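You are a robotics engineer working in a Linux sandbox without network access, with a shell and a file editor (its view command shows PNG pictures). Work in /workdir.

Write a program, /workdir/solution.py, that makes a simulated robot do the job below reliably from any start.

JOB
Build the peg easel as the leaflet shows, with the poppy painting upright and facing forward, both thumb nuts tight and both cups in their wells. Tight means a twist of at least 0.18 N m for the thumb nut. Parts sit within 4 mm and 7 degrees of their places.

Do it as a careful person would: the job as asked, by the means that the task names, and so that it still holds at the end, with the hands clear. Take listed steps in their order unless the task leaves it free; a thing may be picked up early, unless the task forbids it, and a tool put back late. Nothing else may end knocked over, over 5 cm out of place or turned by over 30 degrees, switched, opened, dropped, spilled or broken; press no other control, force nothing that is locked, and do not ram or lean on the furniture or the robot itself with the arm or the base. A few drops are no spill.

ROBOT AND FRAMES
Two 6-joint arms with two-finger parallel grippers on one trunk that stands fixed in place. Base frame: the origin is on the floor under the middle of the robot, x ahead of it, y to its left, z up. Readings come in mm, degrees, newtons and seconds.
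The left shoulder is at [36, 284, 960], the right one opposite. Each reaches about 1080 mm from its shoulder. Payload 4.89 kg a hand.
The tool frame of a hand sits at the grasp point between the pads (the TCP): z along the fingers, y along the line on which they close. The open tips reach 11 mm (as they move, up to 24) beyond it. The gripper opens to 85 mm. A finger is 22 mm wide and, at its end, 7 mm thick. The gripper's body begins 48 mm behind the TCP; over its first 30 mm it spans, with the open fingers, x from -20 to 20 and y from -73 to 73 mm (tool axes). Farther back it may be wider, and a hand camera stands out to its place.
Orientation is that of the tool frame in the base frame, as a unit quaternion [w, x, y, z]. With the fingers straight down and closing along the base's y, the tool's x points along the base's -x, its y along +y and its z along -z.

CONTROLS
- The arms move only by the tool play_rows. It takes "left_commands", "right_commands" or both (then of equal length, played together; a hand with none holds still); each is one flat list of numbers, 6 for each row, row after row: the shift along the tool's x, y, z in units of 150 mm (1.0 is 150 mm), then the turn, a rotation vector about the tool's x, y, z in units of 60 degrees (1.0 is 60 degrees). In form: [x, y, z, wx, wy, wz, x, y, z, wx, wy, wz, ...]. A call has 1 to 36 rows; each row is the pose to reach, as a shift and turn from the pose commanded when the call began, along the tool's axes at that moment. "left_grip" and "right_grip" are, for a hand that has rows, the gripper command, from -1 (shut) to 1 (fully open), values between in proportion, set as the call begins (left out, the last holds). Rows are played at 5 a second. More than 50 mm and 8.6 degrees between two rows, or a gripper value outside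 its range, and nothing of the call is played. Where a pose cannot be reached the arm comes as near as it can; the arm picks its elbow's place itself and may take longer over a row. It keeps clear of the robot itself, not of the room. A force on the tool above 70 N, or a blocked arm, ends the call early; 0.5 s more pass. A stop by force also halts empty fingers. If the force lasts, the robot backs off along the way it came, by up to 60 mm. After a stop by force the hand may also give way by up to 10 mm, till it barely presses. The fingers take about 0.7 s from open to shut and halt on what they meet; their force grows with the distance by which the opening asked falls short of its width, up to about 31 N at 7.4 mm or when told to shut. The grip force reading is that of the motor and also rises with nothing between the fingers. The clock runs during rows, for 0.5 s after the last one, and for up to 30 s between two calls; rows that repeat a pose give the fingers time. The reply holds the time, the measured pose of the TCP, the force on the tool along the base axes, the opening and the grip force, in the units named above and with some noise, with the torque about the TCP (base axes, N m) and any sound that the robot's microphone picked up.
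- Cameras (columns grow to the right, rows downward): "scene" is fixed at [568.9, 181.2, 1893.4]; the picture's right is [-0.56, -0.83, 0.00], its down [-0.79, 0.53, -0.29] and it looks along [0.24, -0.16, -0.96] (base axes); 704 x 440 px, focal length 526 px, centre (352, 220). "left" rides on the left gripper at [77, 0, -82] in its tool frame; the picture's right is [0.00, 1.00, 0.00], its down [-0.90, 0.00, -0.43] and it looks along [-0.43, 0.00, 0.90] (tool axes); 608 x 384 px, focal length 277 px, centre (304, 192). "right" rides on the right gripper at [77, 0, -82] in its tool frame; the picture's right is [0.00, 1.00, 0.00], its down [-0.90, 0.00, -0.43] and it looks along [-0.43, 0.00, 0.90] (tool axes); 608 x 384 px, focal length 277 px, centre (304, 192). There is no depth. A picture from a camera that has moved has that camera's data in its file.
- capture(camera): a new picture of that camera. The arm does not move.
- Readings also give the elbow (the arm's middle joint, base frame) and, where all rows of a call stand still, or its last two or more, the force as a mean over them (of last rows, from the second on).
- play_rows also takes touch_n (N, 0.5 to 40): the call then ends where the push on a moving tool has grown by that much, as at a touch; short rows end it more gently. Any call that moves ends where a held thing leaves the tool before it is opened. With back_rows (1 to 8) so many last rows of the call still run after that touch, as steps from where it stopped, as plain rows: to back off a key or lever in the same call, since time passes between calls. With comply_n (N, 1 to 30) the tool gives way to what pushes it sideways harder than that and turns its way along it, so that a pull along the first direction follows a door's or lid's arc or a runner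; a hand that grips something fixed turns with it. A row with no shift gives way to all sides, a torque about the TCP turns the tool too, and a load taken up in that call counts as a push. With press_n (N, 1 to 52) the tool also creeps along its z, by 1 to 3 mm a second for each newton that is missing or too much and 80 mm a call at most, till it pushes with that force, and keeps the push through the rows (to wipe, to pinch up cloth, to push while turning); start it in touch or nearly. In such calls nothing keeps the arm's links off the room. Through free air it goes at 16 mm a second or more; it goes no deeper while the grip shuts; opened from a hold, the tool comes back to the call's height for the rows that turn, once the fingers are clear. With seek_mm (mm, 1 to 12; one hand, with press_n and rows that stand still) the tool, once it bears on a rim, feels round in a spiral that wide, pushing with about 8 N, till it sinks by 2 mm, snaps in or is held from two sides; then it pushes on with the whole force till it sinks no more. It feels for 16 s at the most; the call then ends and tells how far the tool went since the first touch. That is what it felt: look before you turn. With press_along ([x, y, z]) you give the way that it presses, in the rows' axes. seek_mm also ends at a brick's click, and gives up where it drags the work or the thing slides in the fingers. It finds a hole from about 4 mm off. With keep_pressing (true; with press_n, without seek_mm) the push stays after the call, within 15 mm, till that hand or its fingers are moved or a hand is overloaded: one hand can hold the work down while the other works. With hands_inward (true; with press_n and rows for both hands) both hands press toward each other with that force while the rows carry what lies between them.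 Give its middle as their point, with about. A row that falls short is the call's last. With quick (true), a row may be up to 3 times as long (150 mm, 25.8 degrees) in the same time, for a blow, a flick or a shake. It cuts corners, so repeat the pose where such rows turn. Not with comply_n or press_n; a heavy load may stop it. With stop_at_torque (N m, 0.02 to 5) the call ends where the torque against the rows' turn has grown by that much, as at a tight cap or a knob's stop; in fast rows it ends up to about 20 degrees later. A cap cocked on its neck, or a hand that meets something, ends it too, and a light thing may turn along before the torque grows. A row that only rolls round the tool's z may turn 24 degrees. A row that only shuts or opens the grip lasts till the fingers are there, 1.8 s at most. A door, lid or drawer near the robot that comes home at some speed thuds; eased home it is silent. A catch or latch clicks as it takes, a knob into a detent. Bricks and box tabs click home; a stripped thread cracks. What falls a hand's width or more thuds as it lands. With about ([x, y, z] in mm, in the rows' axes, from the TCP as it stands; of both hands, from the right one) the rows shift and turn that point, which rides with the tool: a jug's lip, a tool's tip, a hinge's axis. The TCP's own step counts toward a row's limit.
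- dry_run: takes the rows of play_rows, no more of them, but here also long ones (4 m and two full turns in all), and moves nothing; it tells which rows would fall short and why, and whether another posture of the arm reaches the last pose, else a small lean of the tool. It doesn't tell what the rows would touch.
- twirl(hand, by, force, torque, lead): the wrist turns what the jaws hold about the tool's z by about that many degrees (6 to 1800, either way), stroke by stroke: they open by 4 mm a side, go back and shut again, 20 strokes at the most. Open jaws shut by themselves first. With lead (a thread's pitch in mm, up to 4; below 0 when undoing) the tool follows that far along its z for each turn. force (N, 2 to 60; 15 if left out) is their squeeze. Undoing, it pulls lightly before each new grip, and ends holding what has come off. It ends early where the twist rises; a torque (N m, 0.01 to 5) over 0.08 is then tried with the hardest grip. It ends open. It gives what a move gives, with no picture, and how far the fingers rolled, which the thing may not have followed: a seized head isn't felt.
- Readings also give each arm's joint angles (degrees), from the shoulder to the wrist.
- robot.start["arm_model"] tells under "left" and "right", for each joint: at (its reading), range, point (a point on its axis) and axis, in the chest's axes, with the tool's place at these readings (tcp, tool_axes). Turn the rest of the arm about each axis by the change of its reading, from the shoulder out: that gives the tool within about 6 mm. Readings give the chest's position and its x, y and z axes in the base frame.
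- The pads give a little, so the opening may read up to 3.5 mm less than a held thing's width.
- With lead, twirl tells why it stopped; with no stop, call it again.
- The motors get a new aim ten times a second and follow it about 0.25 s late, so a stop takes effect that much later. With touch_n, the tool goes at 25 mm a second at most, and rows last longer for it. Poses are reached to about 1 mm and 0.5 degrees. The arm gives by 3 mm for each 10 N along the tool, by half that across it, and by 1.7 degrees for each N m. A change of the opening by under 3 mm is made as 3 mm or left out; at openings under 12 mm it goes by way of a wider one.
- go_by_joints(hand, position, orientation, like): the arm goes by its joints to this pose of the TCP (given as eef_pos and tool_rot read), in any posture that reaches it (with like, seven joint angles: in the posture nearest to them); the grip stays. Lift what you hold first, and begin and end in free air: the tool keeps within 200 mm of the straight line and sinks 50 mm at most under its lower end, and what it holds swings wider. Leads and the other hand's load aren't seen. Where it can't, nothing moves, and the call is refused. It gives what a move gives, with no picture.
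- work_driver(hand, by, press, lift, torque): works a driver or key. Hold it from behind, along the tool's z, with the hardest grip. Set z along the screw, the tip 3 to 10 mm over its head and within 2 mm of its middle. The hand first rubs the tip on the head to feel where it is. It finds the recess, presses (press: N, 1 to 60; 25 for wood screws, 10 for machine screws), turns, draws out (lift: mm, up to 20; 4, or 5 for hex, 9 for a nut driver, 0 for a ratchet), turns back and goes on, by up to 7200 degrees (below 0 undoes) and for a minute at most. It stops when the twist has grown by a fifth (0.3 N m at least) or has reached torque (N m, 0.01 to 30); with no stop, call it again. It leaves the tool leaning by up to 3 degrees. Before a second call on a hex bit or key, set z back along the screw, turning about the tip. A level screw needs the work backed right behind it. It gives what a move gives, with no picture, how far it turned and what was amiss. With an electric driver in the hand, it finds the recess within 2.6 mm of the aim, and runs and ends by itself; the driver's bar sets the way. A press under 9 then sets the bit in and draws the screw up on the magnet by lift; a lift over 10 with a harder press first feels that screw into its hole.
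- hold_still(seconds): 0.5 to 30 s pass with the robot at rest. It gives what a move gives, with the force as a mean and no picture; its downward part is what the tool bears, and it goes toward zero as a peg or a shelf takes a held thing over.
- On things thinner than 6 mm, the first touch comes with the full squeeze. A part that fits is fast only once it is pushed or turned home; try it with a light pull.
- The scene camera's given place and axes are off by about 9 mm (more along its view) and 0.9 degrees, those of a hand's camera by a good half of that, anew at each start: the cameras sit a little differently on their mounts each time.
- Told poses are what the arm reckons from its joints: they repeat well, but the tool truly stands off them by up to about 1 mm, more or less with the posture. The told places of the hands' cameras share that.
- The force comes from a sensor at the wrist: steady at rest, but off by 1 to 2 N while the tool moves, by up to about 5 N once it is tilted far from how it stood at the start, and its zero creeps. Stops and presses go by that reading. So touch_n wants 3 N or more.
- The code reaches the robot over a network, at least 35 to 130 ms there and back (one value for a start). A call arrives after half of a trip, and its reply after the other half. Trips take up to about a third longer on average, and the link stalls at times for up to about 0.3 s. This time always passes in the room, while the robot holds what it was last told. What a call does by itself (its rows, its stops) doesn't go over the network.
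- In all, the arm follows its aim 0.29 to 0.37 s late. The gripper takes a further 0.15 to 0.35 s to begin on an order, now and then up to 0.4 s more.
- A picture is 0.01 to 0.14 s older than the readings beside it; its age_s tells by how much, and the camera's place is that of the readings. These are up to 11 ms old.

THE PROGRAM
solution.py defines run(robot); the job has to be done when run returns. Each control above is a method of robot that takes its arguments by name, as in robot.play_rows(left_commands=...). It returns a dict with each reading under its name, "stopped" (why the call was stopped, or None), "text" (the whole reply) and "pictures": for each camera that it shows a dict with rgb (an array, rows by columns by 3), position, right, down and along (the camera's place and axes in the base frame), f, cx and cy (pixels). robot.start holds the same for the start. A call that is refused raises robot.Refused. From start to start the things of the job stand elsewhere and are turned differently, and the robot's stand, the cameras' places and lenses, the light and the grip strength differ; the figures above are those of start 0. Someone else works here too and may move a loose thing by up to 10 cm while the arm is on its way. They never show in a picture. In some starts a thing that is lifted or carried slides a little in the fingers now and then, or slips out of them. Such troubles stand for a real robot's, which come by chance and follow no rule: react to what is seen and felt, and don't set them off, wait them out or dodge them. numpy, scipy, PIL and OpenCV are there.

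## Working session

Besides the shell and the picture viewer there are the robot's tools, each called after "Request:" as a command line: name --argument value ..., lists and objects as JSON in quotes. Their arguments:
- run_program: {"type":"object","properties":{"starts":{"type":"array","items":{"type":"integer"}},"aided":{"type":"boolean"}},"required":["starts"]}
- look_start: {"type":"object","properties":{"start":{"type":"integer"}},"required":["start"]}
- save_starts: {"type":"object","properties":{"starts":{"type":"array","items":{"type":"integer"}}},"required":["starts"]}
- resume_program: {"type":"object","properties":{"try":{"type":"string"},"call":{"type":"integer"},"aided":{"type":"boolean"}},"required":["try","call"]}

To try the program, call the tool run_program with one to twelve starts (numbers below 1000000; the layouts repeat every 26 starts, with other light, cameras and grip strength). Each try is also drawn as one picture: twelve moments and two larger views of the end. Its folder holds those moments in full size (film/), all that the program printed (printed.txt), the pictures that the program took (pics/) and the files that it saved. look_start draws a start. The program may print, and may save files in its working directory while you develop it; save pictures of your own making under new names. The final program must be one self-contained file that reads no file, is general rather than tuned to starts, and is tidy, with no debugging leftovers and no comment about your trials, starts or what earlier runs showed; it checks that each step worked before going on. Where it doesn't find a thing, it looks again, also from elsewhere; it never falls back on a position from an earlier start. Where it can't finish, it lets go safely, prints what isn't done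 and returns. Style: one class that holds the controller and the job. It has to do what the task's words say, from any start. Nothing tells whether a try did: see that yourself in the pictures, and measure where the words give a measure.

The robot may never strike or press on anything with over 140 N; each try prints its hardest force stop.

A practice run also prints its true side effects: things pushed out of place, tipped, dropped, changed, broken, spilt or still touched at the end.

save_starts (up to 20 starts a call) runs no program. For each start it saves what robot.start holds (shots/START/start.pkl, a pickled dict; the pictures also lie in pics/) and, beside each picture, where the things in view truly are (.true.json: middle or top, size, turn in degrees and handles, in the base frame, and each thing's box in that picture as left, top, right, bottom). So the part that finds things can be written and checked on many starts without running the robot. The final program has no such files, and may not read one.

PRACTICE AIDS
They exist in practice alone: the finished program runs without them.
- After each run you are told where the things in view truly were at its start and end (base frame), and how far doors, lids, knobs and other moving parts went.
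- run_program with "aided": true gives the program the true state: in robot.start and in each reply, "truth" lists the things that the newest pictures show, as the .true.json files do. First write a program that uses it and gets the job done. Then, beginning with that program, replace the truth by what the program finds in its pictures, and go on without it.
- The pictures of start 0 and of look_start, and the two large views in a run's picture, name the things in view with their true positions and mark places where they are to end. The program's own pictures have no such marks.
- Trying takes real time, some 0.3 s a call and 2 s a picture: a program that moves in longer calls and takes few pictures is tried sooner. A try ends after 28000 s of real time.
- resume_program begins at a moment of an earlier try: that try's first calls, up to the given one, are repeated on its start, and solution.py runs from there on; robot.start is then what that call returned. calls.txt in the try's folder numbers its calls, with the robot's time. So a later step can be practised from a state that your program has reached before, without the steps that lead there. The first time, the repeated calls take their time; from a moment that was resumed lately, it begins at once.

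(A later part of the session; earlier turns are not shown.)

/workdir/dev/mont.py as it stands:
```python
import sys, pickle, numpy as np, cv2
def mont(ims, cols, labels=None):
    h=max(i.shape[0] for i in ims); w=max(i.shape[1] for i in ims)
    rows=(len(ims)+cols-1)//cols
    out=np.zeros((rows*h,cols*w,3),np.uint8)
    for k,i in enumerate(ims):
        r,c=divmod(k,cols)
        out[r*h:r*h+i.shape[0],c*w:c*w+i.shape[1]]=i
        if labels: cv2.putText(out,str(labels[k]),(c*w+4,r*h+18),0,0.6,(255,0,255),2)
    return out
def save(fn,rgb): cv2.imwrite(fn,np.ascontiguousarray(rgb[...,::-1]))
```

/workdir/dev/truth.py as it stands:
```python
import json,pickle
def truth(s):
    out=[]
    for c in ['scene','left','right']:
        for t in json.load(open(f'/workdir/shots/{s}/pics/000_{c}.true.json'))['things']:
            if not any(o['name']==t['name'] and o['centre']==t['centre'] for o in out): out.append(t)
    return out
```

Request:
run_program --starts '[1,2,3,4,5,6,7,8]' --aided true

```text
start 1: the program ran to its end; ended at 2001 s after 977 calls; force stops 0; side effects: none; picture: runs/027_start1/film.png
truly, at the start (base frame, mm): easel base middle [796.0, -116.0, 770.0], turned 6.0 degrees; easel upright middle [813.0, 105.0, 754.0], turned -90.0 degrees; easel peg middle [651.0, 220.0, 749.0], turned 39.0 degrees; dipper cup middle [654.0, 153.0, 760.0], turned 104.0 degrees; easel upright middle [813.0, 49.0, 754.0], turned -90.0 degrees; easel peg middle [872.0, 261.0, 754.0], turned -94.0 degrees; dipper cup middle [658.0, -351.0, 760.0], turned -83.0 degrees; canvas ledge middle [817.0, -304.0, 760.0], turned -4.0 degrees; poppy field painting middle [805.0, -487.0, 811.0], turned 176.0 degrees; top canvas holder middle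 [856.0, -397.0, 757.0], turned -4.0 degrees; head rail middle [850.0, 165.0, 754.0], turned 0.0 degrees; thumb nut middle [826.0, 219.0, 753.0], turned -23.0 degrees; thumb nut middle [782.0, 289.0, 747.0], turned 50.0 degrees; ledge parts board middle [812.0, -393.0, 753.0], turned -94.0 degrees
truly, at the end (base frame, mm): easel base middle [728.0, -121.0, 770.0], turned 74.0 degrees; easel upright middle [710.0, -54.0, 892.0], turned 74.0 degrees; dipper cup middle [816.0, -100.0, 775.0], turned -132.0 degrees; easel upright middle [678.0, -169.0, 892.0], turned 74.0 degrees; dipper cup middle [791.0, -186.0, 775.0], turned -61.0 degrees; canvas ledge middle [715.0, -117.0, 838.0], turned 74.0 degrees; poppy field painting middle [706.0, -115.0, 908.0], turned -106.0 degrees; top canvas holder middle [688.0, -110.0, 973.0], turned 74.0 degrees; head rail middle [670.0, -104.0, 1002.0], turned -106.0 degrees; thumb nut middle [652.0, -161.0, 1017.0], turned -146.0 degrees; thumb nut middle [684.0, -47.0, 1017.0], turned -161.0 degrees; ledge parts board middle [812.0, -393.0, 753.0], turned -94.0 degrees
Not done: painting

start 2: the program ran to its end; ended at 1684 s after 819 calls; force stops 0; side effects: none; picture: runs/027_start2/film.png
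truly, at the start (base frame, mm): easel base middle [784.0, -111.0, 770.0], turned 88.0 degrees; easel upright middle [813.0, 105.0, 754.0], turned -90.0 degrees; easel peg middle [750.0, 224.0, 754.0], turned -59.0 degrees; dipper cup middle [679.0, 160.0, 761.0], turned -126.0 degrees; easel upright middle [813.0, 49.0, 754.0], turned -90.0 degrees; easel peg middle [846.0, 296.0, 748.0], turned 56.0 degrees; dipper cup middle [653.0, -292.0, 759.0], turned -169.0 degrees; canvas ledge middle [810.0, -316.0, 760.0], turned 0.0 degrees; poppy field painting middle [810.0, -500.0, 811.0], turned 180.0 degrees; top canvas holder middle [855.0, -406.0, 757.0], turned 0.0 degrees; head rail middle [804.0, 176.0, 754.0], turned -178.0 degrees; thumb nut middle [902.0, 291.0, 747.0], turned 155.0 degrees; thumb nut middle [745.0, 273.0, 753.0], turned -178.0 degrees; upright parts board middle [810.0, 145.0, 758.0], turned -90.0 degrees; ledge parts board middle [810.0, -405.0, 753.0], turned -90.0 degrees
truly, at the end (base frame, mm): easel base middle [728.0, -117.0, 770.0], turned 74.0 degrees; easel upright middle [709.0, -50.0, 892.0], turned 74.0 degrees; easel peg middle [697.0, -171.0, 815.0], turned 81.0 degrees; dipper cup middle [815.0, -95.0, 775.0], turned 12.0 degrees; easel upright middle [677.0, -165.0, 892.0], turned 74.0 degrees; dipper cup middle [790.0, -182.0, 775.0], turned -151.0 degrees; canvas ledge middle [714.0, -114.0, 838.0], turned 74.0 degrees; poppy field painting middle [707.0, -108.0, 908.0], turned -106.0 degrees; top canvas holder middle [687.0, -106.0, 973.0], turned 74.0 degrees; head rail middle [669.0, -101.0, 1002.0], turned 74.0 degrees; thumb nut middle [683.0, -43.0, 1017.0], turned -32.0 degrees; thumb nut middle [651.0,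 -158.0, 1017.0], turned 55.0 degrees; ledge parts board middle [810.0, -405.0, 753.0], turned -90.0 degrees
Not done: painting

start 3: the program ran to its end; ended at 1700 s after 866 calls; force stops 0; side effects: none; picture: runs/027_start3/film.png
truly, at the start (base frame, mm): easel base middle [856.0, -35.0, 770.0], turned -98.0 degrees; easel upright middle [814.0, 203.0, 754.0], turned -90.0 degrees; easel peg middle [763.0, 372.0, 754.0], turned 10.0 degrees; dipper cup middle [690.0, 263.0, 761.0], turned 8.0 degrees; easel upright middle [814.0, 147.0, 754.0], turned -90.0 degrees; easel peg middle [749.0, 292.0, 754.0], turned -66.0 degrees; dipper cup middle [678.0, -322.0, 761.0], turned 93.0 degrees; canvas ledge middle [810.0, -216.0, 760.0], turned 0.0 degrees; poppy field painting middle [810.0, -400.0, 811.0], turned 180.0 degrees; top canvas holder middle [855.0, -306.0, 757.0], turned 0.0 degrees; head rail middle [867.0, 270.0, 754.0], turned 13.0 degrees; thumb nut middle [831.0, 372.0, 753.0], turned 113.0 degrees; thumb nut middle [717.0, 353.0, 753.0], turned 19.0 degrees; upright parts board middle [811.0, 243.0, 758.0], turned -90.0 degrees; ledge parts board middle [810.0, -305.0, 753.0], turned -90.0 degrees
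truly, at the end (base frame, mm): easel base middle [725.0, -12.0, 770.0], turned 87.0 degrees; easel upright middle [693.0, 49.0, 892.0], turned 86.0 degrees; dipper cup middle [806.0, 29.0, 775.0], turned 56.0 degrees; easel upright middle [686.0, -70.0, 892.0], turned 86.0 degrees; dipper cup middle [800.0, -62.0, 775.0], turned 52.0 degrees; canvas ledge middle [712.0, -11.0, 838.0], turned 87.0 degrees; poppy field painting middle [703.0, -10.0, 908.0], turned 87.0 degrees; top canvas holder middle [683.0, -10.0, 973.0], turned 87.0 degrees; head rail middle [665.0, -9.0, 1002.0], turned -93.0 degrees; thumb nut middle [660.0, -69.0, 1017.0], turned 66.0 degrees; thumb nut middle [666.0, 51.0, 1017.0], turned -111.0 degrees
The easel is built.

start 4: the program ran to its end; ended at 1675 s after 824 calls; force stops 0; side effects: none; picture: runs/027_start4/film.png
truly, at the start (base frame, mm): easel base middle [913.0, 15.0, 770.0], turned -89.0 degrees; easel upright middle [871.0, 252.0, 754.0], turned -84.0 degrees; easel peg middle [741.0, 453.0, 748.0], turned 112.0 degrees; dipper cup middle [702.0, 326.0, 759.0], turned -77.0 degrees; easel upright middle [878.0, 196.0, 754.0], turned -84.0 degrees; easel peg middle [769.0, 326.0, 754.0], turned 6.0 degrees; dipper cup middle [698.0, -335.0, 758.0], turned -55.0 degrees; canvas ledge middle [860.0, -166.0, 760.0], turned 0.0 degrees; poppy field painting middle [860.0, -350.0, 811.0], turned -180.0 degrees; top canvas holder middle [905.0, -256.0, 757.0], turned 0.0 degrees; head rail middle [919.0, 325.0, 754.0], turned 179.0 degrees; thumb nut middle [840.0, 411.0, 753.0], turned -64.0 degrees; thumb nut middle [722.0, 374.0, 753.0], turned 92.0 degrees; upright parts board middle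 [864.0, 292.0, 758.0], turned -84.0 degrees; ledge parts board middle [860.0, -255.0, 753.0], turned -90.0 degrees
truly, at the end (base frame, mm): easel base middle [776.0, 26.0, 770.0], turned 93.0 degrees; easel upright middle [738.0, 84.0, 892.0], turned 92.0 degrees; dipper cup middle [852.0, 74.0, 775.0], turned -22.0 degrees; easel upright middle [744.0, -35.0, 892.0], turned 92.0 degrees; dipper cup middle [856.0, -15.0, 775.0], turned -109.0 degrees; canvas ledge middle [763.0, 26.0, 838.0], turned 93.0 degrees; poppy field painting middle [754.0, 27.0, 908.0], turned 93.0 degrees; top canvas holder middle [735.0, 24.0, 973.0], turned 92.0 degrees; head rail middle [716.0, 23.0, 1002.0], turned 93.0 degrees; thumb nut middle [717.0, -37.0, 1017.0], turned -2.0 degrees; thumb nut middle [712.0, 83.0, 1017.0], turned -76.0 degrees
The easel is built.

start 5: the program ran to its end; ended at 1688 s after 857 calls; force stops 0; side effects: ez base on the floor; ez upright0 on the floor; ez peg0 on the floor; ez upright1 on the floor; ez peg1 on the floor; picture: runs/027_start5/film.png
truly, at the start (base frame, mm): easel base middle [845.0, -72.0, 770.0], turned -92.0 degrees; easel upright middle [813.0, 155.0, 754.0], turned -90.0 degrees; easel peg middle [886.0, 337.0, 762.0], turned -130.0 degrees; dipper cup middle [736.0, 234.0, 761.0], turned 75.0 degrees; easel upright middle [813.0, 99.0, 754.0], turned -90.0 degrees; easel peg middle [658.0, 239.0, 749.0], turned -51.0 degrees; dipper cup middle [672.0, -380.0, 761.0], turned 176.0 degrees; canvas ledge middle [834.0, -258.0, 760.0], turned 6.0 degrees; poppy field painting middle [805.0, -443.0, 811.0], turned 177.0 degrees; top canvas holder middle [812.0, -365.0, 757.0], turned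 14.0 degrees; head rail middle [850.0, 215.0, 754.0], turned 0.0 degrees; thumb nut middle [764.0, 343.0, 747.0], turned 46.0 degrees; thumb nut middle [694.0, 314.0, 753.0], turned 165.0 degrees; ledge parts board middle [810.0, -348.0, 753.0], turned -93.0 degrees
truly, at the end (base frame, mm): easel base middle [533.0, -309.0, 86.0], turned -172.0 degrees; easel upright middle [456.0, -192.0, 49.0], turned -172.0 degrees; dipper cup middle [736.0, 234.0, 761.0], turned 75.0 degrees; easel upright middle [576.0, -179.0, 50.0], turned -172.0 degrees; dipper cup middle [686.0, -408.0, 761.0], turned -179.0 degrees; canvas ledge middle [836.0, -272.0, 760.0], turned 11.0 degrees; poppy field painting middle [824.0, -459.0, 811.0], turned -178.0 degrees; top canvas holder middle [824.0, -381.0, 757.0], turned 19.0 degrees; head rail middle [850.0, 215.0, 754.0], turned 0.0 degrees; thumb nut middle [764.0, 343.0, 747.0], turned 46.0 degrees; thumb nut middle [694.0, 314.0, 753.0], turned 165.0 degrees
Setback: the right arm was stopped: stopped in row 8 (right hand): the held thing left the tool; the commanded pose is now the measured one.
Setback: the base cannot be found.
Setback: the base cannot be found.
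Setback: the base cannot be found.
Setback: the base cannot be found.
Setback: the base cannot be found.
Setback: the base cannot be found.
Setback: the base cannot be found.
Cannot go on: too many setbacks.
Not done: peg, ledge, painting, holder, rail, nut, nut, cup, cup

start 6: the program ran to its end; ended at 390 s after 170 calls; force stops 0; side effects: none; picture: runs/027_start6/film.png
truly, at the start (base frame, mm): easel base middle [866.0, -31.0, 770.0], turned 86.0 degrees; easel upright middle [813.0, 205.0, 754.0], turned -90.0 degrees; easel peg middle [659.0, 354.0, 749.0], turned -79.0 degrees; dipper cup middle [648.0, 286.0, 758.0], turned 81.0 degrees; easel upright middle [813.0, 149.0, 754.0], turned -90.0 degrees; easel peg middle [890.0, 393.0, 762.0], turned 146.0 degrees; dipper cup middle [709.0, -340.0, 761.0], turned 134.0 degrees; canvas ledge middle [810.0, -216.0, 760.0], turned 0.0 degrees; poppy field painting middle [810.0, -400.0, 811.0], turned 180.0 degrees; top canvas holder middle [855.0, -306.0, 757.0], turned 0.0 degrees; head rail middle [850.0, 265.0, 754.0], turned 0.0 degrees; thumb nut middle [803.0, 390.0, 753.0], turned 1.0 degrees; thumb nut middle [790.0, 313.0, 753.0], turned -125.0 degrees; upright parts board middle [810.0, 245.0, 758.0], turned -90.0 degrees; ledge parts board middle [810.0, -305.0, 753.0], turned -90.0 degrees
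truly, at the end (base frame, mm): easel base middle [728.0, -55.0, 770.0], turned -90.0 degrees; easel upright middle [792.0, 183.0, 754.0], turned -90.0 degrees; easel peg middle [659.0, 354.0, 749.0], turned -82.0 degrees; dipper cup middle [648.0, 286.0, 758.0], turned 81.0 degrees; easel upright middle [813.0, 149.0, 754.0], turned -90.0 degrees; easel peg middle [890.0, 393.0, 762.0], turned 146.0 degrees; dipper cup middle [709.0, -340.0, 761.0], turned 134.0 degrees; canvas ledge middle [810.0, -216.0, 760.0], turned 0.0 degrees; poppy field painting middle [810.0, -400.0, 811.0], turned 180.0 degrees; top canvas holder middle [855.0, -306.0, 757.0], turned 0.0 degrees; head rail middle [850.0, 265.0, 754.0], turned 0.0 degrees; thumb nut middle [803.0, 390.0, 753.0], turned 1.0 degrees; thumb nut middle [790.0, 313.0, 753.0], turned -125.0 degrees
Setback: the fingers met something on their way to the upright.
Setback: no grasp can take the upright.
Setback: no grasp can take the upright.
Setback: no grasp can take the upright.
Setback: no grasp can take the upright.
Setback: no grasp can take the upright.
Setback: no grasp can take the upright.
Setback: no grasp can take the upright.
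Cannot go on: too many setbacks.
Not done: upright, upright, peg, peg, ledge, painting, holder, rail, nut, nut, cup, cup

start 7: the program ran to its end; ended at 1766 s after 872 calls; force stops 0; side effects: none; picture: runs/027_start7/film.png
truly, at the start (base frame, mm): easel base middle [861.0, 71.0, 770.0], turned -95.0 degrees; easel upright middle [863.0, 305.0, 754.0], turned -90.0 degrees; easel peg middle [737.0, 428.0, 754.0], turned -151.0 degrees; dipper cup middle [766.0, 382.0, 761.0], turned 77.0 degrees; easel upright middle [863.0, 249.0, 754.0], turned -90.0 degrees; easel peg middle [940.0, 481.0, 762.0], turned 79.0 degrees; dipper cup middle [794.0, -187.0, 761.0], turned -126.0 degrees; canvas ledge middle [868.0, -109.0, 760.0], turned 0.0 degrees; poppy field painting middle [866.0, -293.0, 811.0], turned 180.0 degrees; top canvas holder middle [912.0, -199.0, 757.0], turned 0.0 degrees; head rail middle [900.0, 365.0, 754.0], turned 0.0 degrees; thumb nut middle [735.0, 480.0, 751.0], turned 173.0 degrees; thumb nut middle [841.0, 412.0, 753.0], turned -47.0 degrees
truly, at the end (base frame, mm): easel base middle [780.0, 90.0, 770.0], turned 98.0 degrees; dipper cup middle [864.0, 57.0, 775.0], turned 127.0 degrees; easel upright middle [754.0, 25.0, 892.0], turned 98.0 degrees; dipper cup middle [852.0, 145.0, 775.0], turned 111.0 degrees; canvas ledge middle [767.0, 88.0, 838.0], turned 98.0 degrees; poppy field painting middle [758.0, 86.0, 908.0], turned 98.0 degrees; top canvas holder middle [739.0, 83.0, 973.0], turned 98.0 degrees; head rail middle [720.0, 81.0, 1002.0], turned -82.0 degrees; thumb nut middle [710.0, 140.0, 1017.0], turned 11.0 degrees; thumb nut middle [728.0, 21.0, 1017.0], turned -165.0 degrees
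Setback: the left hand fell short of its goal.
The easel is built.

start 8: the program ran to its end; ended at 3020 s after 1471 calls; force stops 0; side effects: none; picture: runs/027_start8/film.png
truly, at the start (base frame, mm): easel base middle [819.0, -130.0, 770.0], turned -90.0 degrees; easel upright middle [816.0, 106.0, 754.0], turned -84.0 degrees; easel peg middle [853.0, 240.0, 772.0], turned -84.0 degrees; dipper cup middle [702.0, 160.0, 761.0], turned -84.0 degrees; easel upright middle [821.0, 50.0, 754.0], turned -84.0 degrees; easel peg middle [802.0, 224.0, 754.0], turned -97.0 degrees; dipper cup middle [657.0, -403.0, 761.0], turned -136.0 degrees; canvas ledge middle [786.0, -305.0, 760.0], turned 3.0 degrees; poppy field painting middle [797.0, -489.0, 811.0], turned -177.0 degrees; top canvas holder middle [836.0, -392.0, 757.0], turned 3.0 degrees; head rail middle [847.0, 169.0, 754.0], turned 6.0 degrees; thumb nut middle [813.0, 282.0, 751.0], turned 143.0 degrees; thumb nut middle [754.0, 266.0, 753.0], turned 178.0 degrees; ledge parts board middle [791.0, -394.0, 753.0], turned -87.0 degrees; upright parts board middle [809.0, 146.0, 758.0], turned -84.0 degrees
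truly, at the end (base frame, mm): easel base middle [728.0, -128.0, 770.0], turned 75.0 degrees; easel upright middle [710.0, -61.0, 892.0], turned 74.0 degrees; dipper cup middle [755.0, 98.0, 763.0], turned -143.0 degrees; easel upright middle [678.0, -177.0, 892.0], turned 74.0 degrees; dipper cup middle [792.0, -193.0, 775.0], turned -102.0 degrees; canvas ledge middle [715.0, -125.0, 838.0], turned 75.0 degrees; poppy field painting middle [707.0, -121.0, 908.0], turned -105.0 degrees; top canvas holder middle [688.0, -117.0, 973.0], turned 75.0 degrees; head rail middle [670.0, -112.0, 1002.0], turned -105.0 degrees; thumb nut middle [685.0, -54.0, 1017.0], turned -47.0 degrees; thumb nut middle [653.0, -170.0, 1017.0], turned 75.0 degrees; ledge parts board middle [791.0, -394.0, 753.0], turned -87.0 degrees
Setback: the left arm was stopped: stopped in row 11 (left hand): the held thing left the tool; the commanded pose is now the measured one.
Setback: the left arm was stopped: stopped in row 20 (left hand): the held thing left the tool; the commanded pose is now the measured one.
Setback: the right arm was stopped: stopped in row 9 (right hand): the held thing left the tool; the commanded pose is now the measured one.
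Setback: the cup cannot be found.
Setback: the cup cannot be found.
Setback: the cup cannot be found.
Setback: the cup cannot be found.
Setback: the cup cannot be found.
Setback: the cup cannot be found.
Setback: the cup cannot be found.
Cannot go on: too many setbacks.
Not done: cup
```

```bash
cd /workdir; for s in 1 2 3 4 7 8; do echo "--- $s"; grep -E "===|SETBACK|END|FIND|not home|GONE|reviewed" runs/027_start$s/log.txt | cut -c1-150 | awk '{printf "%s; ", $0} END {print ""}' | sed 's/=== install//g; s/real//g'; done
```

```text
--- 1
[27] === move base; [49] reviewed [False, False, False, False, False, False, False, False, False, False, False, False]; [49]  upright t 113.4  163; [95]  upright t 190.9  258; [170]  peg t 310.6  414; [226] EXAMINED peg like 0.75 height 8.5 miss [0.4] lean 2.9 not home; [242] EXAMINED peg like 0.72 height 5.7 miss [1.2] lean 2.5 not home; [256] EXAMINED peg like 0.83 height 3.8 miss [1.5] lean 3.5 not home; [269]  peg t 509.6  626; [343] EXAMINED peg like 0.82 height 8.1 miss [0.5] lean 1.1 not home; [355] EXAMINED peg like 0.8 height 4.9 miss [1.3] lean 2.9 not home; [367] EXAMINED peg like 0.76 height 3.7 miss [0.7] lean 2.5 not home; [379] === move base; [420] reviewed [True, True, True, True, False, False, False, False, False, False, False, False]; [420]  ledge t 835.7  1012; [486]  painting t 959.6  1180; [533]  holder t 1048.4  1299; [577]  rail t 1136.7  1401; [625]  nut t 1218.2  1498; [681] EXAMINED nut like 0.74 height 6.3 miss [1.4] lean 2.4 not home; [725]  nut t 1456.6  1963; [732] FIND AGAIN cup [653.61 152.2  759.17] yaw -6.6 tilt 23.0; [800] EXAMINED nut like 0.74 height 6.2 miss [0.2] lean 2.4 not home; [843]  cup t 1734.6  2441; [888]  cup t 1822.8  2538; [964] EXAMINED painting GONE; [974] reviewed [True, True, True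, True, True, False, True, True, True, True, True, True]; [977] END t 2000.6  2691 pics 287; 
--- 2
[28] === move base; [52] reviewed [False, False, False, False, False, False, False, False, False, False, False, False]; [52]  upright t 117.2  171; [106]  upright t 198.5  273; [149]  peg t 277.4  373; [192] EXAMINED peg like 0.75 height 7.2 miss [0.2] lean 0.9 not home; [207]  peg t 396.6  502; [253] EXAMINED peg like 0.78 height 9.6 miss [0.3] lean 3.2 not home; [283] EXAMINED peg like 0.81 height 4.7 miss [1.] lean 1.9 not home; [295] === move base; [339] reviewed [True, True, True, True, False, False, False, False, False, False, False, False]; [339]  ledge t 674.9  802; [380]  painting t 754.0  913; [436]  holder t 845.4  1050; [482]  rail t 933.8  1168; [524]  nut t 1006.5  1259; [577] EXAMINED nut like 0.77 height 6.4 miss [0.8] lean 2.2 not home; [622]  nut t 1230.5  1694; [665] EXAMINED nut like 0.88 height 5.0 miss [0.3] lean 0.8 not home; [708]  cup t 1449.1  2106; [751]  cup t 1535.2  2193; [815] EXAMINED painting GONE; [815] reviewed [True, True, True, True, True, False, True, True, True, True, True, True]; [819] END t 1683.9  2331 pics 230; 
--- 3
[29] === move base; [53] reviewed [False, False, False, False, False, False, False, False, False, False, False, False]; [53]  upright t 112.0  157; [107]  upright t 192.7  257; [152]  peg t 286.6  364; [199] EXAMINED peg like 0.69 height 7.2 miss [0.3] lean 0.8 not home; [215]  peg t 408.6  504; [270] EXAMINED peg like 0.84 height 8.5 miss [0.4] lean 1.6 not home; [293] EXAMINED peg like 0.79 height 2.9 miss [1.2] lean 3.5 not home; [309] === move base; [353] reviewed [True, True, True, True, False, False, False, False, False, False, False, False]; [353]  ledge t 683.9  787; [410]  painting t 785.6  925; [459]  holder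 t 873.9  1035; [509]  rail t 955.0  1143; [515] FIND AGAIN rail [867.51 269.29 752.1 ] yaw 12.4 tilt 1.1; [568]  nut t 1054.0  1275; [623] EXAMINED nut like 0.75 height 6.5 miss [0.7] lean 1.2 not home; [666]  nut t 1281.2  1714; [730] EXAMINED nut like 0.74 height 6.8 miss [1.8] lean 2.8 not home; [771]  cup t 1513.3  2147; [814]  cup t 1602.9  2244; [861] reviewed [True, True, True, True, True, True, True, True, True, True, True, True]; [866] END t 1699.9  2339 pics 249; 
--- 4
[28] === move base; [52] reviewed [False, False, False, False, False, False, False, False, False, False, False, False]; [52]  upright t 118.8  166; [92]  upright t 186.7  250; [134]  peg t 265.0  346; [188] EXAMINED peg like 0.73 height 8.3 miss [0.2] lean 2.2 not home; [201] EXAMINED peg like 0.85 height 6.6 miss [0.5] lean 1.5 not home; [216] EXAMINED peg like 0.83 height 6.1 miss [0.3] lean 1.5 not home; [231] EXAMINED peg like 0.8 height 4.2 miss [0.9] lean 3.4 not home; [244]  peg t 483.2  572; [297] EXAMINED peg like 0.8 height 7.8 miss [0.6] lean 1.4 not home; [309] === move base; [347] reviewed [True, True, True, True, False, False, False, False, False, False, False, False]; [347]  ledge t 686.4  803; [404]  painting t 786.5  941; [449]  holder t 870.0  1042; [495]  rail t 943.6  1149; [537]  nut t 1014.9  1241; [583] EXAMINED nut like 0.75 height 6.6 miss [1.] lean 4.1 not home; [628]  nut t 1248.6  1707; [681] EXAMINED nut like 0.67 height 5.5 miss [2.] lean 1.2 not home; [725]  cup t 1478.5  2138; [764]  cup t 1544.3  2204; [820] reviewed [True, True, True, True, True, True, True, True, True, True, True, True]; [824] END t 1674.8  2338 pics 230; 
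--- 7
[28] === move base; [53] reviewed [False, False, False, False, False, False, False, False, False, False, False, False]; [53]  upright t 117.4  166; [93]  upright t 180.7  244; [141]  peg t 263.8  342; [194] EXAMINED peg like 0.66 height 3.3 miss [1.6] lean 1.7 not home; [209]  peg t 409.9  494; [261] EXAMINED peg like 0.81 height 8.0 miss [0.5] lean 1.8 not home; [274] EXAMINED peg like 0.81 height 5.0 miss [1.4] lean 3.8 not home; [287] === move base; [288] SETBACK in play : the left hand fell short of its goal; [297] === move base; [332] reviewed [True, True, True, True, False, False, False, False, False, False, False, False]; [332]  ledge t 665.2  759; [377]  painting t 752.0  884; [419]  holder t 826.4  983; [459]  rail t 898.0  1083; [506]  nut t 972.6  1186; [557] EXAMINED nut like 0.74 height 6.6 miss [0.4] lean 2.4 not home; [601]  nut t 1204.2  1621; [680] EXAMINED nut like 0.68 height 7.4 miss [0.6] lean 3.7 not home; [723]  cup t 1469.3  2088; [763]  cup t 1541.7  2166; [868] reviewed [True, True, True, True, True, True, True, True, True, True, True, True]; [872] END t 1766.0  2397 pics 236; 
--- 8
[57] === move base; [81] reviewed [False, False, False, False, False, False, False, False, False, False, False, False]; [81]  upright t 164.9  213; [126]  upright t 243.4  304; [208]  peg t 361.0  460; [251] EXAMINED peg like 0.81 height 3.4 miss [0.8] lean 2.3 not home; [269]  peg t 482.7  592; [328] === move base; [362] reviewed [True, True, True, True, False, False, False, False, False, False, False, False]; [362]  ledge t 672.2  810; [403]  painting t 752.6  921; [450]  holder t 835.1  1024; [493]  rail t 917.3  1134; [541]  nut t 994.9  1241; [591] EXAMINED nut like 0.79 height 6.9 miss [0.2] lean 0.9 not home; [635]  nut t 1218.4  1671; [676] SETBACK in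 travel : the left arm was stopped: stopped in row 11 (left hand): the held thing left the tool; the commanded pose is now the measure; [688] FIND AGAIN nut [693.5  -18.76 747.  ] yaw 0.0 tilt 0.0; [695]  nut t 1339.0  1789; [718] SETBACK in travel : the left arm was stopped: stopped in row 20 (left hand): the held thing left the tool; the commanded pose is now the measure; [729] FIND AGAIN nut [705.53  89.68 747.  ] yaw 0.0 tilt 0.0; [736]  nut t 1425.8  1865; [835] EXAMINED nut like 0.87 height 6.6 miss [0.9] lean 2.3 not home; [883]  cup t 1806.8  2474; [927]  cup t 1897.9  2566; [950] SETBACK in travel : the right arm was stopped: stopped in row 9 (right hand): the held thing left the tool; the commanded pose is now the measur; [963] FIND AGAIN cup [738.55 118.88 755.  ] yaw 0.0 tilt 0.0; [1033] SETBACK in find_again : the cup cannot be found; [1041] FIND AGAIN cup [738.55 118.88 755.  ] yaw 0.0 tilt 0.0; [1103] SETBACK in find_again : the cup cannot be found; [1111] FIND AGAIN cup [738.55 118.88 755.  ] yaw 0.0 tilt 0.0; [1176] SETBACK in find_again : the cup cannot be found; [1184] FIND AGAIN cup [738.55 118.88 755.  ] yaw 0.0 tilt 0.0; [1246] SETBACK in find_again : the cup cannot be found; [1254] FIND AGAIN cup [738.55 118.88 755.  ] yaw 0.0 tilt 0.0; [1320] SETBACK in find_again : the cup cannot be found; [1329] FIND AGAIN cup [738.55 118.88 755.  ] yaw 0.0 tilt 0.0; [1392] SETBACK in find_again : the cup cannot be found; [1400] FIND AGAIN cup [738.55 118.88 755.  ] yaw 0.0 tilt 0.0; [1470] SETBACK in find_again : the cup cannot be found; [1471] END t 3020.4  3379 pics 462; 
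```

View /workdir/runs/027_start2/film.png

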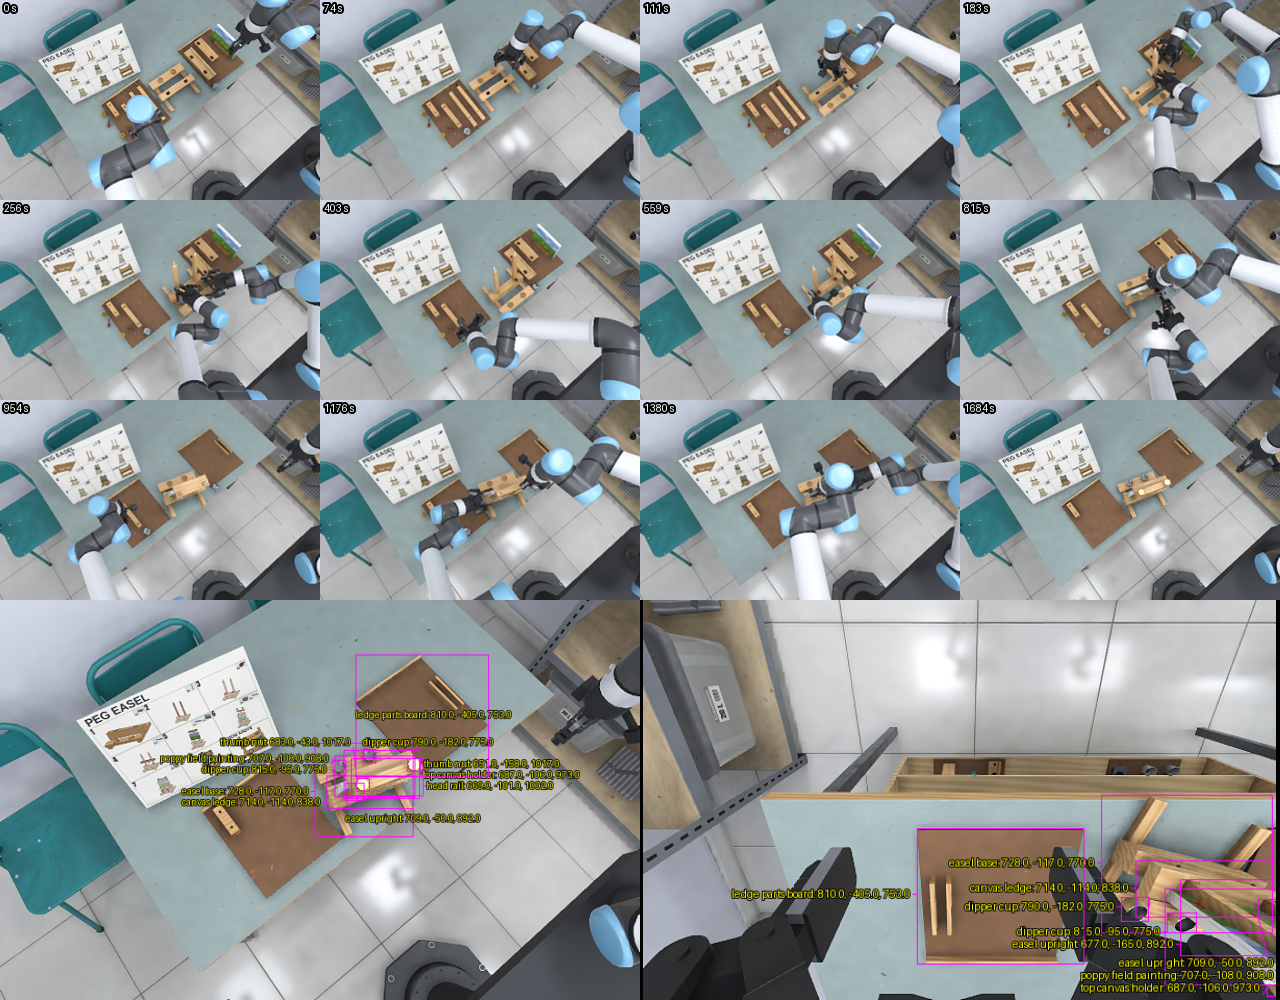

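```bash
cd /workdir; cat src/40_find.py; grep -E "painting" runs/027_start{1,2,3,8}/log.txt | cut -c1-220 | head -30
```

```text
    # ------------------------------------------------------------ finding things

    def new_thing(self, model, pose):
        return Record(model=model, pose=pose, grip=None, seat=None)

    def all_of(self, model):
        return [thing for thing in self.things if thing.model is model]

    def middle(self, thing):
        return carry(self.where(thing), thing.model.middle)

    def from_above(self, picture, name, grid, height):
        """A layer of a picture as seen from straight above at this height, and how well it is seen."""
        lens = self.lens(picture)
        points = np.dstack([*grid, np.full(grid[0].shape, height)])
        pixels, depth = project(picture, lens, points)
        size = np.array(picture.rgb.shape[1::-1])
        u, v = np.int32(np.clip(pixels, 0, size - 1)).transpose(2, 0, 1)
        known = (depth > 30) & ((pixels > 2) & (pixels < size - 3)).all(-1) & (self.layer(picture, "fingers")[v, u] == 0)
        weight = known * np.clip((lens[2, 3] - height) / length(points - lens[:3, 3]) - 0.45, 0, 0.4)
        return sample(cv2.GaussianBlur(self.layer(picture, name), (0, 0), 0.8), pixels), np.float32(weight)

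    def grid(self, window, cell):
        (x0, y0), (x1, y1) = window
        return np.meshgrid(np.arange(x0, x1, cell), np.arange(y0, y1, cell), indexing="ij")

    def slopes_from_above(self, pictures, colour, grid, height):
        """The mean direction of the edges at a height; doubled angles for colours of no fixed contrast."""
        total, weights = 0, 0.15
        for picture in pictures:
            image, weight = self.from_above(picture, colour, grid, height)
            slope = np.gradient(cv2.GaussianBlur(image, (0, 0), 0.7))
            slope = slope[0] + 1j * slope[1]
            if colour == "metal":
                slope = np.gradient(slope)
                slope = 4 * (1j * slope[1] + slope[0]) * -1
                slope = slope * (cv2.Laplacian(cv2.GaussianBlur(image, (0, 0), 1.0), cv2.CV_32F) < 0)
            slope /= np.abs(slope) + 10
            total = total + {"metal": slope, "canvas": slope ** 2}.get(colour, -slope) * weight
            weights = weights + weight
        return np.complex64(total / weights)

    def outline_guesses(self, model, rest, pictures, window, count):
        """Poses at which a model's outline from above suits the pictures."""
        cell = 2.0 if model.round else 3.0
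        pad = int(model.radius / cell) + 3
        grid = self.grid(np.array(window) + [[-pad * cell], [pad * cell]], cell)
        points, _, out, kinds = outline(model, carry(inverse(rest), [0, 0, 9000]), 1e5)
        points, out = carry(rest, points), unit(out @ rest[:3, :3].T * [1, 1, 0])
        keep = (kinds > 0) & (length(out) > 0.5) & (points[:, 2] > 3)
        keep &= (kinds == 2) | (np.arange(len(kinds)) % 3 == 0) | model.round
        if model is CUP and (kinds == 2).any():
            keep = kinds == 2
        spots, normals = (a[keep, 0] + 1j * a[keep, 1] for a in (points, out))
        floor = self.table.height + (0 if model is BASE or model is BOARD else 4)
        levels = floor + 8 * np.round(points[keep, 2] / 8 + 0.01)
        slopes = {level: self.slopes_from_above(pictures, model.colour, grid, level) for level in set(levels)}
        rows, columns = np.array(grid[0].shape) - 2 * pad
        power = 2 if model.colour in ("metal", "canvas") else 1
        found = []
        for yaw in range(0, 360, 3 if not model.round else 360 if abs(rest[2, 2]) > 0.99 else 15):
            rotation = np.exp(1j * np.radians(yaw))
            score = np.zeros((rows, columns), np.complex64)
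            for spot, normal, level in zip(spots * rotation / cell, (normals * rotation) ** -power, levels):
                i, j = round(spot.real) + pad, round(spot.imag) + pad
                score += slopes[level][i:i + rows, j:j + columns] * np.complex64(normal)
            score = np.ascontiguousarray(score.real)
            cells = np.argwhere(score >= cv2.dilate(score, np.ones((7, 7), np.uint8)))
            for i, j in cells[np.argsort(-score[tuple(cells.T)])[:4 * count]]:
                found.append((score[i, j], grid[0][i + pad, j + pad], grid[1][i + pad, j + pad], yaw))
        chosen = []
        for _, x, y, yaw in sorted(found, reverse=True)[:60 * count]:
            pose = shift(x, y, floor) @ turn("z", yaw) @ rest
            same = [c for c in chosen if length(carry(c, model.middle) - carry(pose, model.middle)) < 15]
            if len(chosen) < count and len(same) < 3 and all(apart(pose, c)[1] > 50 for c in same):
                if not self.crowded(self.new_thing(model, pose)):
                    chosen.append(pose)
        return chosen

    def rays(self, pictures, thing):
        """For each picture, its eye, points around a thing and how much of the thing's colour shows there."""
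        model = thing.model
        disc = np.indices((27, 27, 1)).reshape(3, -1).T / 13 - [1, 1, 0]
        disc = disc[length(disc) <= 1] * (model.radius + 5)
        rays = []
        for picture in pictures:
            lens, middle = self.lens(picture), carry(self.pose_in(picture, thing), model.middle)
            points = carry(frame(middle, middle - lens[:3, 3], lens[:3, 1]), disc)
            points = points[self.in_sight(picture, points, thing, border=1)]
            if len(points) > 40 and length(middle - lens[:3, 3]) < 460:
                tints = sample(self.layer(picture, model.colour), project(picture, lens, points[None])[0])[0]
                rays.append((picture, lens[:3, 3], points, np.clip(tints, 0, 1)))
        return rays

    def overlap(self, rays, thing):
        """How well a thing's silhouettes and its colour cover each other, from 0 to 1."""
        eyes, ends, tints = [np.zeros((0, 3))], [np.zeros((0, 3))], [[]]
        for picture, eye, points, tint in rays:
            back = inverse(self.pose_in(picture, thing))
            eyes.append(np.tile(carry(back, eye), (len(points), 1)))
            ends.append(carry(back, 2 * points - eye))
            tints.append(tint)
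        eyes, ends, tints = (np.concatenate(part) for part in (eyes, ends, tints))
        covered = np.any([hidden(ends, eyes, place, half + 0.5, True) for place, half in thing.model.rods], axis=0)
        return (covered * tints).sum() / (np.maximum(covered, tints).sum() + 10)

    def spot_guesses(self, model, pictures, window, count):
        """Poses at which a small coloured part covers spots of its colour."""
        grid, votes = self.grid(window, 3.0), []
        heights = self.table.height + np.array([12, 33])
        for height in heights:
            views = [self.from_above(picture, model.colour, grid, height) for picture in pictures]
            vote = sum(image * weight for image, weight in views) / (0.2 + sum(weight for _, weight in views))
            votes.append(cv2.GaussianBlur(vote, (0, 0), 1.8))
        score = np.max(votes, axis=0)
        cells = np.argwhere((score >= cv2.dilate(score, np.ones((15, 15), np.uint8))) & (score > 0.06))
        axes = [turn("z", a) @ turn("y", b) for b, step in ((0, 360), (180, 360), (90, 20), (45, 30), (135, 45))
                for a in range(0, 360, step)]
        heart = np.average([place[:3, 3] for place, _ in model.rods], 0, [h[0] ** 1.3 * h[2] for _, h in model.rods])
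        poses = []
        for i, j in cells[np.argsort(-score[tuple(cells.T)])[:count]]:
            centre = np.array([grid[0][i, j], grid[1][i, j], heights[np.argmax([vote[i, j] for vote in votes])]])
            for _ in range(3):
                lines = [(tint @ points / tint.sum(), eye, tint.sum()) for _, eye, points, tint
                         in self.rays(pictures, self.new_thing(model, shift(*centre - model.middle))) if tint.sum() > 5]
                across = [weight * (np.eye(3) - np.outer(*[unit(spot - eye)] * 2)) for spot, eye, weight in lines]
                centre = centre + np.linalg.solve(sum(across) + np.eye(3), sum(
                    (a @ (line[0] - centre) for a, line in zip(across, lines)), np.zeros(3)))
            rays = self.rays(pictures, self.new_thing(model, shift(*centre - model.middle)))
            tries = [self.new_thing(model, shift(*centre) @ axis @ shift(*-heart)) for axis in axes]
            for thing in sorted(tries, key=lambda t: -self.overlap(rays, t))[:4]:
                best = self.overlap(rays, thing)
                for size in np.linspace(1, 0.2, 60 if best > 0.3 else 0):
                    step = twist(self.random.normal(size=6) * size * [1.5, 1.5, 1.5, 8, 8, 0])
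                    other = self.new_thing(model, thing.pose @ shift(*model.middle) @ step @ shift(*-model.middle))
                    share = self.overlap(rays, other)
                    if share > best:
                        best, thing = share, other
                if best > 0.3:
                    poses.append(thing.pose)
        return poses

    def crowded(self, thing):
        """Whether a thing would lie inside another one."""
        points = carry(thing.pose, 0.8 * thing.model.cloud + 0.2 * thing.model.middle)
        others = [t for t in self.things if t is not thing and (t.model is BOARD) == (thing.model is BOARD)]
        if any(t.model is thing.model and length(self.middle(t) - self.middle(thing)) < 13 for t in others):
            return True
        depth = np.min([distances(points, self.where(t) @ place, half, is_rod)
                        for t in others for place, half, is_rod in t.model.solids] + [np.ones(len(points))], axis=0)
        return (depth < 0).mean() > 0.3 or depth.min() < -6

    def colours_at(self, pictures, thing, points):
        """The colours of those points of a thing that the pictures show."""
        colours = [np.zeros((0, 3))]
        for picture in pictures:
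            pose, lens = self.pose_in(picture, thing), self.lens(picture)
            world = carry(pose, points)
            seen = self.in_sight(picture, world, thing)
            seen &= ~np.any([hidden(points, carry(inverse(pose), lens[:3, 3]), *s) for s in thing.model.solids], axis=0)
            if seen.any():
                colours.append(sample(self.layer(picture, "colours"), project(picture, lens, world[None, seen])[0])[0])
        return np.vstack(colours)

    def likeness(self, pictures, thing):
        """How well the pictures bear out a thing's pose, from 0 to 1, by its edges and its colours."""
        model = thing.model
        share = self.agreement(pictures, thing)[0]
        if model is PAINTING:
            meadow, sky = ([[x, -8, z] for x in range(-75, 76, 15) for z in zs] for zs in ((25, 35), (90, 110)))
            meadow, sky = (self.colours_at(pictures, thing, np.array(p, float)) @ w
                           for p, w in ((meadow, [0, 1, -1.35]), (sky, [-1.04, 0, 1])))
            return share * (1 + (np.r_[meadow, sky] > 0).sum()) / (1 + len(meadow) + len(sky))
        if model is CUP:
            r, g, b = self.colours_at(pictures, thing, ring(10, 8)[0] + 30 * UP).T + 4
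            return share * min(((r < 1.3 * b).sum() + 0.5) / (0.6 * len(r) + 1), 1)
        if model.round:
            return 0.4 * share + 0.6 * self.overlap(self.rays(pictures, thing), thing)
        return share

    def settle(self, pictures, thing, rough=False):
        """Fits the pose of a thing that rests somewhere, and tells its likeness."""
        lean = 20 if thing.model.round else 0.05 if thing.model is BASE or thing.model is BOARD else 3
        rise = 0.5 if thing.model is BASE or thing.model is BOARD else 4
        self.fit(pictures, [self.freedom(thing, [6, 6, rise, lean, lean, max(lean, 4)])],
                 (5, 4, 3, 2, 1.5) if rough else (3, 2, 1.5), slack=5 if rough else 0)
        return self.likeness(pictures, thing)

    def unstick(self, pictures, thing, likeness):
        """Fits a thing that just falls short again from poses nearby, as it may have caught on the wrong edges."""
        tries, start = [(likeness, 0, thing.pose)], thing.pose
        for hop in ring(5, 6)[0] if 0.7 * thing.model.enough < likeness < thing.model.enough + 0.05 else ():
            thing.pose = shift(*hop) @ start
            tries.append((self.settle(pictures, thing), len(tries), thing.pose))
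        likeness, _, thing.pose = max(tries)
        return likeness

    def search(self, model, pictures, window, rests, count=5):
        """Candidates for things of a model, with their likeness, the best first."""
        tinted = model.colour in ("red", "brass")
        if tinted:
            poses = self.spot_guesses(model, pictures, window, count)
        else:
            poses = [pose for rest in rests for pose in self.outline_guesses(model, rest, pictures, window, count)]
        things = [self.new_thing(model, pose) for pose in poses]
        found = sorted(((self.settle(pictures, thing, rough=not tinted), thing) for thing in things), key=lambda f: -f[0])
        found[:3] = [(self.unstick(pictures, thing, likeness), thing) for likeness, thing in found[:3]]
        lowest = [carry(thing.pose, model.cloud)[:, 2].min() - self.table.height for _, thing in found]
        return sorted((f for f, low in zip(found, lowest) if low > -4), key=lambda f: -f[0])
runs/027_start1/log.txt:[486] === install painting t 959.6 real 1180
runs/027_start1/log.txt:[492] inspect right painting [ 804.52 -488.96  810.78] yaw -3.9 tilt 0.1 like 0.89 2
runs/027_start1/log.txt:[492] grasp right painting cost 0.9 open 30 tip [  0.   0. 113.] z [ 0.  0. -1.] x [-1.  0. -0.] 
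runs/027_start1/log.txt:[533] EXAMINED painting like 0.92 height -0.3 miss [0.6 0.7] lean 0.0 HOME
runs/027_start1/log.txt:[533]     TRUE poppy field painting [707.0, -116.0, 908.0] -105.0 12 on mast [  1.2 -16.7 147.6]
runs/027_start1/log.txt:[964] EXAMINED painting GONE
runs/027_start1/log.txt:[964]     TRUE poppy field painting [706.0, -115.0, 908.0] -106.0 12 on mast [  2.  -15.1 148.2]
runs/027_start1/log.txt:[977] PRINT Not done: painting
runs/027_start2/log.txt:[380] === install painting t 754.0 real 913
runs/027_start2/log.txt:[386] inspect right painting [ 809.53 -500.78  809.96] yaw 0.0 tilt 0.0 like 0.91 2
runs/027_start2/log.txt:[386] grasp right painting cost 0.9 open 30 tip [  0.   0. 113.] z [ 0.  0. -1.] x [-1.  0. -0.] 
runs/027_start2/log.txt:[436] EXAMINED painting like 0.94 height -0.4 miss [2.3 2.5] lean 0.3 HOME
runs/027_start2/log.txt:[436]     TRUE poppy field painting [708.0, -110.0, 908.0] -105.0 12 on mast [  1.9 -17.9 148.6]
runs/027_start2/log.txt:[815] EXAMINED painting GONE
runs/027_start2/log.txt:[815]     TRUE poppy field painting [707.0, -108.0, 908.0] -106.0 12 on mast [  3.5 -17.1 148. ]
runs/027_start2/log.txt:[819] PRINT Not done: painting
runs/027_start3/log.txt:[410] === install painting t 785.6 real 925
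runs/027_start3/log.txt:[417] inspect right painting [ 809.69 -400.09  811.17] yaw 180.0 tilt 0.1 like 0.88 2
runs/027_start3/log.txt:[417] grasp right painting cost 1.1 open 30 tip [  0.   0. 113.] z [ 0.  0. -1.] x [1. 0. 0.] 
runs/027_start3/log.txt:[459] EXAMINED painting like 0.86 height -0.1 miss [1.2 1.2] lean 0.2 HOME
runs/027_start3/log.txt:[459]     TRUE poppy field painting [706.0, -11.0, 908.0] 86.0 12 on mast [  1.  -15.6 148.1]
runs/027_start8/log.txt:[30] survey; known ['base', 'parts board', 'parts board', 'ledge', 'holder', 'painting', 'upright', 'upright', 'rail', 'cup', 'cup', 'nut', 'nut', 'peg', 'peg']
runs/027_start8/log.txt:[403] === install painting t 752.6 real 921
runs/027_start8/log.txt:[408] inspect right painting [ 796.14 -489.69  810.46] yaw 3.4 tilt 0.1 like 0.94 2
runs/027_start8/log.txt:[408] grasp right painting cost 0.9 open 30 tip [  0.   0. 113.] z [ 0.  0. -1.] x [-1.  0. -0.] 
runs/027_start8/log.txt:[450] EXAMINED painting like 0.9 height -0.1 miss [0.6 0.6] lean 0.1 HOME
runs/027_start8/log.txt:[450]     TRUE poppy field painting [707.0, -122.0, 908.0] -105.0 12 on mast [  0.8 -17.1 148.2]
runs/027_start8/log.txt:[969] survey; known ['base', 'parts board', 'parts board', 'ledge', 'holder', 'painting', 'upright', 'upright', 'rail', 'cup', 'cup', 'nut', 'nut', 'peg', 'peg', 'peg block', 'rack']
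runs/027_start8/log.txt:[1002] survey; known ['base', 'parts board', 'parts board', 'ledge', 'holder', 'painting', 'upright', 'upright', 'rail', 'cup', 'cup', 'nut', 'nut', 'peg', 'peg', 'peg block', 'rack']
runs/027_start8/log.txt:[1048] survey; known ['base', 'parts board', 'parts board', 'ledge', 'holder', 'painting', 'upright', 'upright', 'rail', 'cup', 'cup', 'nut', 'nut', 'peg', 'peg', 'peg block', 'rack']
```

```bash
cd /workdir; cat dev/lib.py; ls runs/027_start2 | grep -E "painting|review|stock"; ls runs/027_start2/pics | head -20
```

```text
import pickle,sys,types,time,glob; sys.path.insert(0,'/workdir'); sys.path.insert(0,'/workdir/dev')
open('/workdir/tmp/all.py','w').write(''.join(open(f).read() for f in sorted(glob.glob('/workdir/src/*.py'))))
exec(compile(''.join(open(f).read() for f in sorted(glob.glob('/workdir/src/*.py'))),'/workdir/tmp/all.py','exec'),globals())
from mont import mont,save
from truth import truth
np.set_printoptions(precision=2,suppress=True,linewidth=170)
def builder(s): return EaselBuilder(types.SimpleNamespace(start=pickle.load(open(f'/workdir/shots/{s%26}/start.pkl','rb'))))
def draw(b,p,things,scale=2):
    o=cv2.resize(p.rgb,None,fx=scale,fy=scale,interpolation=cv2.INTER_CUBIC)
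    for t in things:
        m=b.match(p,t,2.5)
        if m:
            for u,n,f,w in zip(m.pixels,m.normals,m.offsets,m.weights):
                cv2.circle(o,tuple(np.int32((u-n*f+.5)*scale)),1,(0,0,255) if abs(f)<1 and w>.3 else (255,0,0),-1)
    return o
def yaw_of(T): return np.degrees(np.arctan2(T[1,0],T[0,0]))
NAMES={'base':'easel base','upright':'easel upright','ledge':'canvas ledge','holder':'top canvas holder','rail':'head rail','painting':'poppy field painting','peg':'easel peg','nut':'thumb nut','cup':'dipper cup'}
MODELS={m.name:m for m in (BASE,UPRIGHT,LEDGE,HOLDER,RAIL,PAINTING,PEG,NUT,CUP,BLOCK,BOARD,RACK)}
def err(s,t):
    c=carry(t.pose,t.model.middle); T=[q for q in truth(s%26) if q['name']==NAMES.get(t.model.name) or (t.model is BOARD and 'board' in q['name'])]
    if not T: return f'{c}'
    q=min(T,key=lambda q:length(c-q['centre']))
    return f"{c-q['centre']} yaw {yaw_of(t.pose):.1f}/{q['yaw']} tilt {angle(t.pose[:3,2],UP):.0f}/{q['tilt']}"
def crop(b,p,t,size=200,dots=True,centre=None,radius=None):
    pose=b.pose_in(p,t); c=carry(pose,t.model.middle) if centre is None else centre
    u,d=project(p,b.lens(p),c); r=(radius or t.model.radius*1.35)*p.f/max(d,1); k=size/(2*r)
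    if d<30 or not(0<u[0]<608 and 0<u[1]<384): return None
    M=np.array([[k,0,size/2-k*u[0]],[0,k,size/2-k*u[1]]]); o=cv2.warpAffine(p.rgb,M,(size,size),flags=cv2.INTER_CUBIC)
    m=b.match(p,t,2.5) if dots else None
    if m:
        for q,n,f,w in zip(m.pixels,m.normals,m.offsets,m.weights):
            cv2.circle(o,tuple(np.int32(np.round(M@np.r_[q-n*f,1]))),1,(0,0,255) if abs(f)<1 and w>.3 else (255,0,255),-1)
    return o
def world(s):
    b=builder(s); b.mount,T=pickle.load(open(f'/workdir/tmp/w{s}.pkl','rb')); b.things=[b.new_thing(MODELS[n],p) for n,p in T]; b.base=b.things[0]; return b
class Un(pickle.Unpickler):
    def persistent_load(self, n): return MODELS[n]
def load(path):
    import solution
    st,n,extra=Un(open(path,'rb')).load(); b=builder(0); vars(b).update(st); return b,extra
def why(b,side,poses,gap,without=()):
    j,sp=b.solve_joints(side,poses); best=(99,)
    if sp.min()<3: return f'reach {sp.round()} {j[np.argmin(sp)].round()}'
    for k,pose in enumerate(poses):
        balls=b.body(side,pose,gap); balls[:,3]+=4*(balls[:,3]>12)
        h=(balls[:,2]-740-balls[:,3])*6; i=np.argmin(h)
        if h[i]<best[0]: best=(round(h[i],1),'table',k,carry(inverse(pose),balls[i,:3]).round(),balls[i,3])
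        for t in b.things:
            if any(t is w for w in without): continue
            for place,half,r in t.model.solids:
                d=(distances(balls[:,:3],b.where(t)@place,half,r)-balls[:,3])*(6 if t.model is BOARD else 1); i=np.argmin(d)
                if d[i]<best[0]: best=(round(d[i],1),t.model.name,k,carry(inverse(pose),balls[i,:3]).round(),balls[i,3])
    return best
import json
def pics_of(b,run,upto,first=1):
    out=[]
    for f in sorted(glob.glob(f'/workdir/runs/{run}/pics/*.png')):
        n,side=f.split('/')[-1][:-4].split('_')
        if side=='scene' or not first<=int(n)<=upto: continue
        s=json.load(open(f[:-4]+'.json')); told=frame(s['position'],s['along'],s['down']); o=OTHER[side]
        out.append(Record(side=side,rgb=cv2.imread(f)[...,::-1].copy(),f=s['f'],gap=85,layers={},centre=np.array([s['cx'],s['cy']])-.5,told=told,error=EYE,tools={side:told@inverse(LENS),o:b.rest_pose(o)},other=b.body(o,b.rest_pose(o),85),n=int(n)))
    return out
c0028_stock.pkl
o0052_review.jpg
o0339_review.jpg
o0386_inspect_painting.jpg
o0815_review.jpg
000_left.json
000_left.png
000_right.json
000_right.png
000_scene.json
000_scene.png
004_left.json
004_left.png
006_left.json
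006_left.png
009_left.json
009_left.png
011_left.json
011_left.png
015_left.json
015_left.png
017_left.json
017_left.png
021_right.json
021_right.png
```

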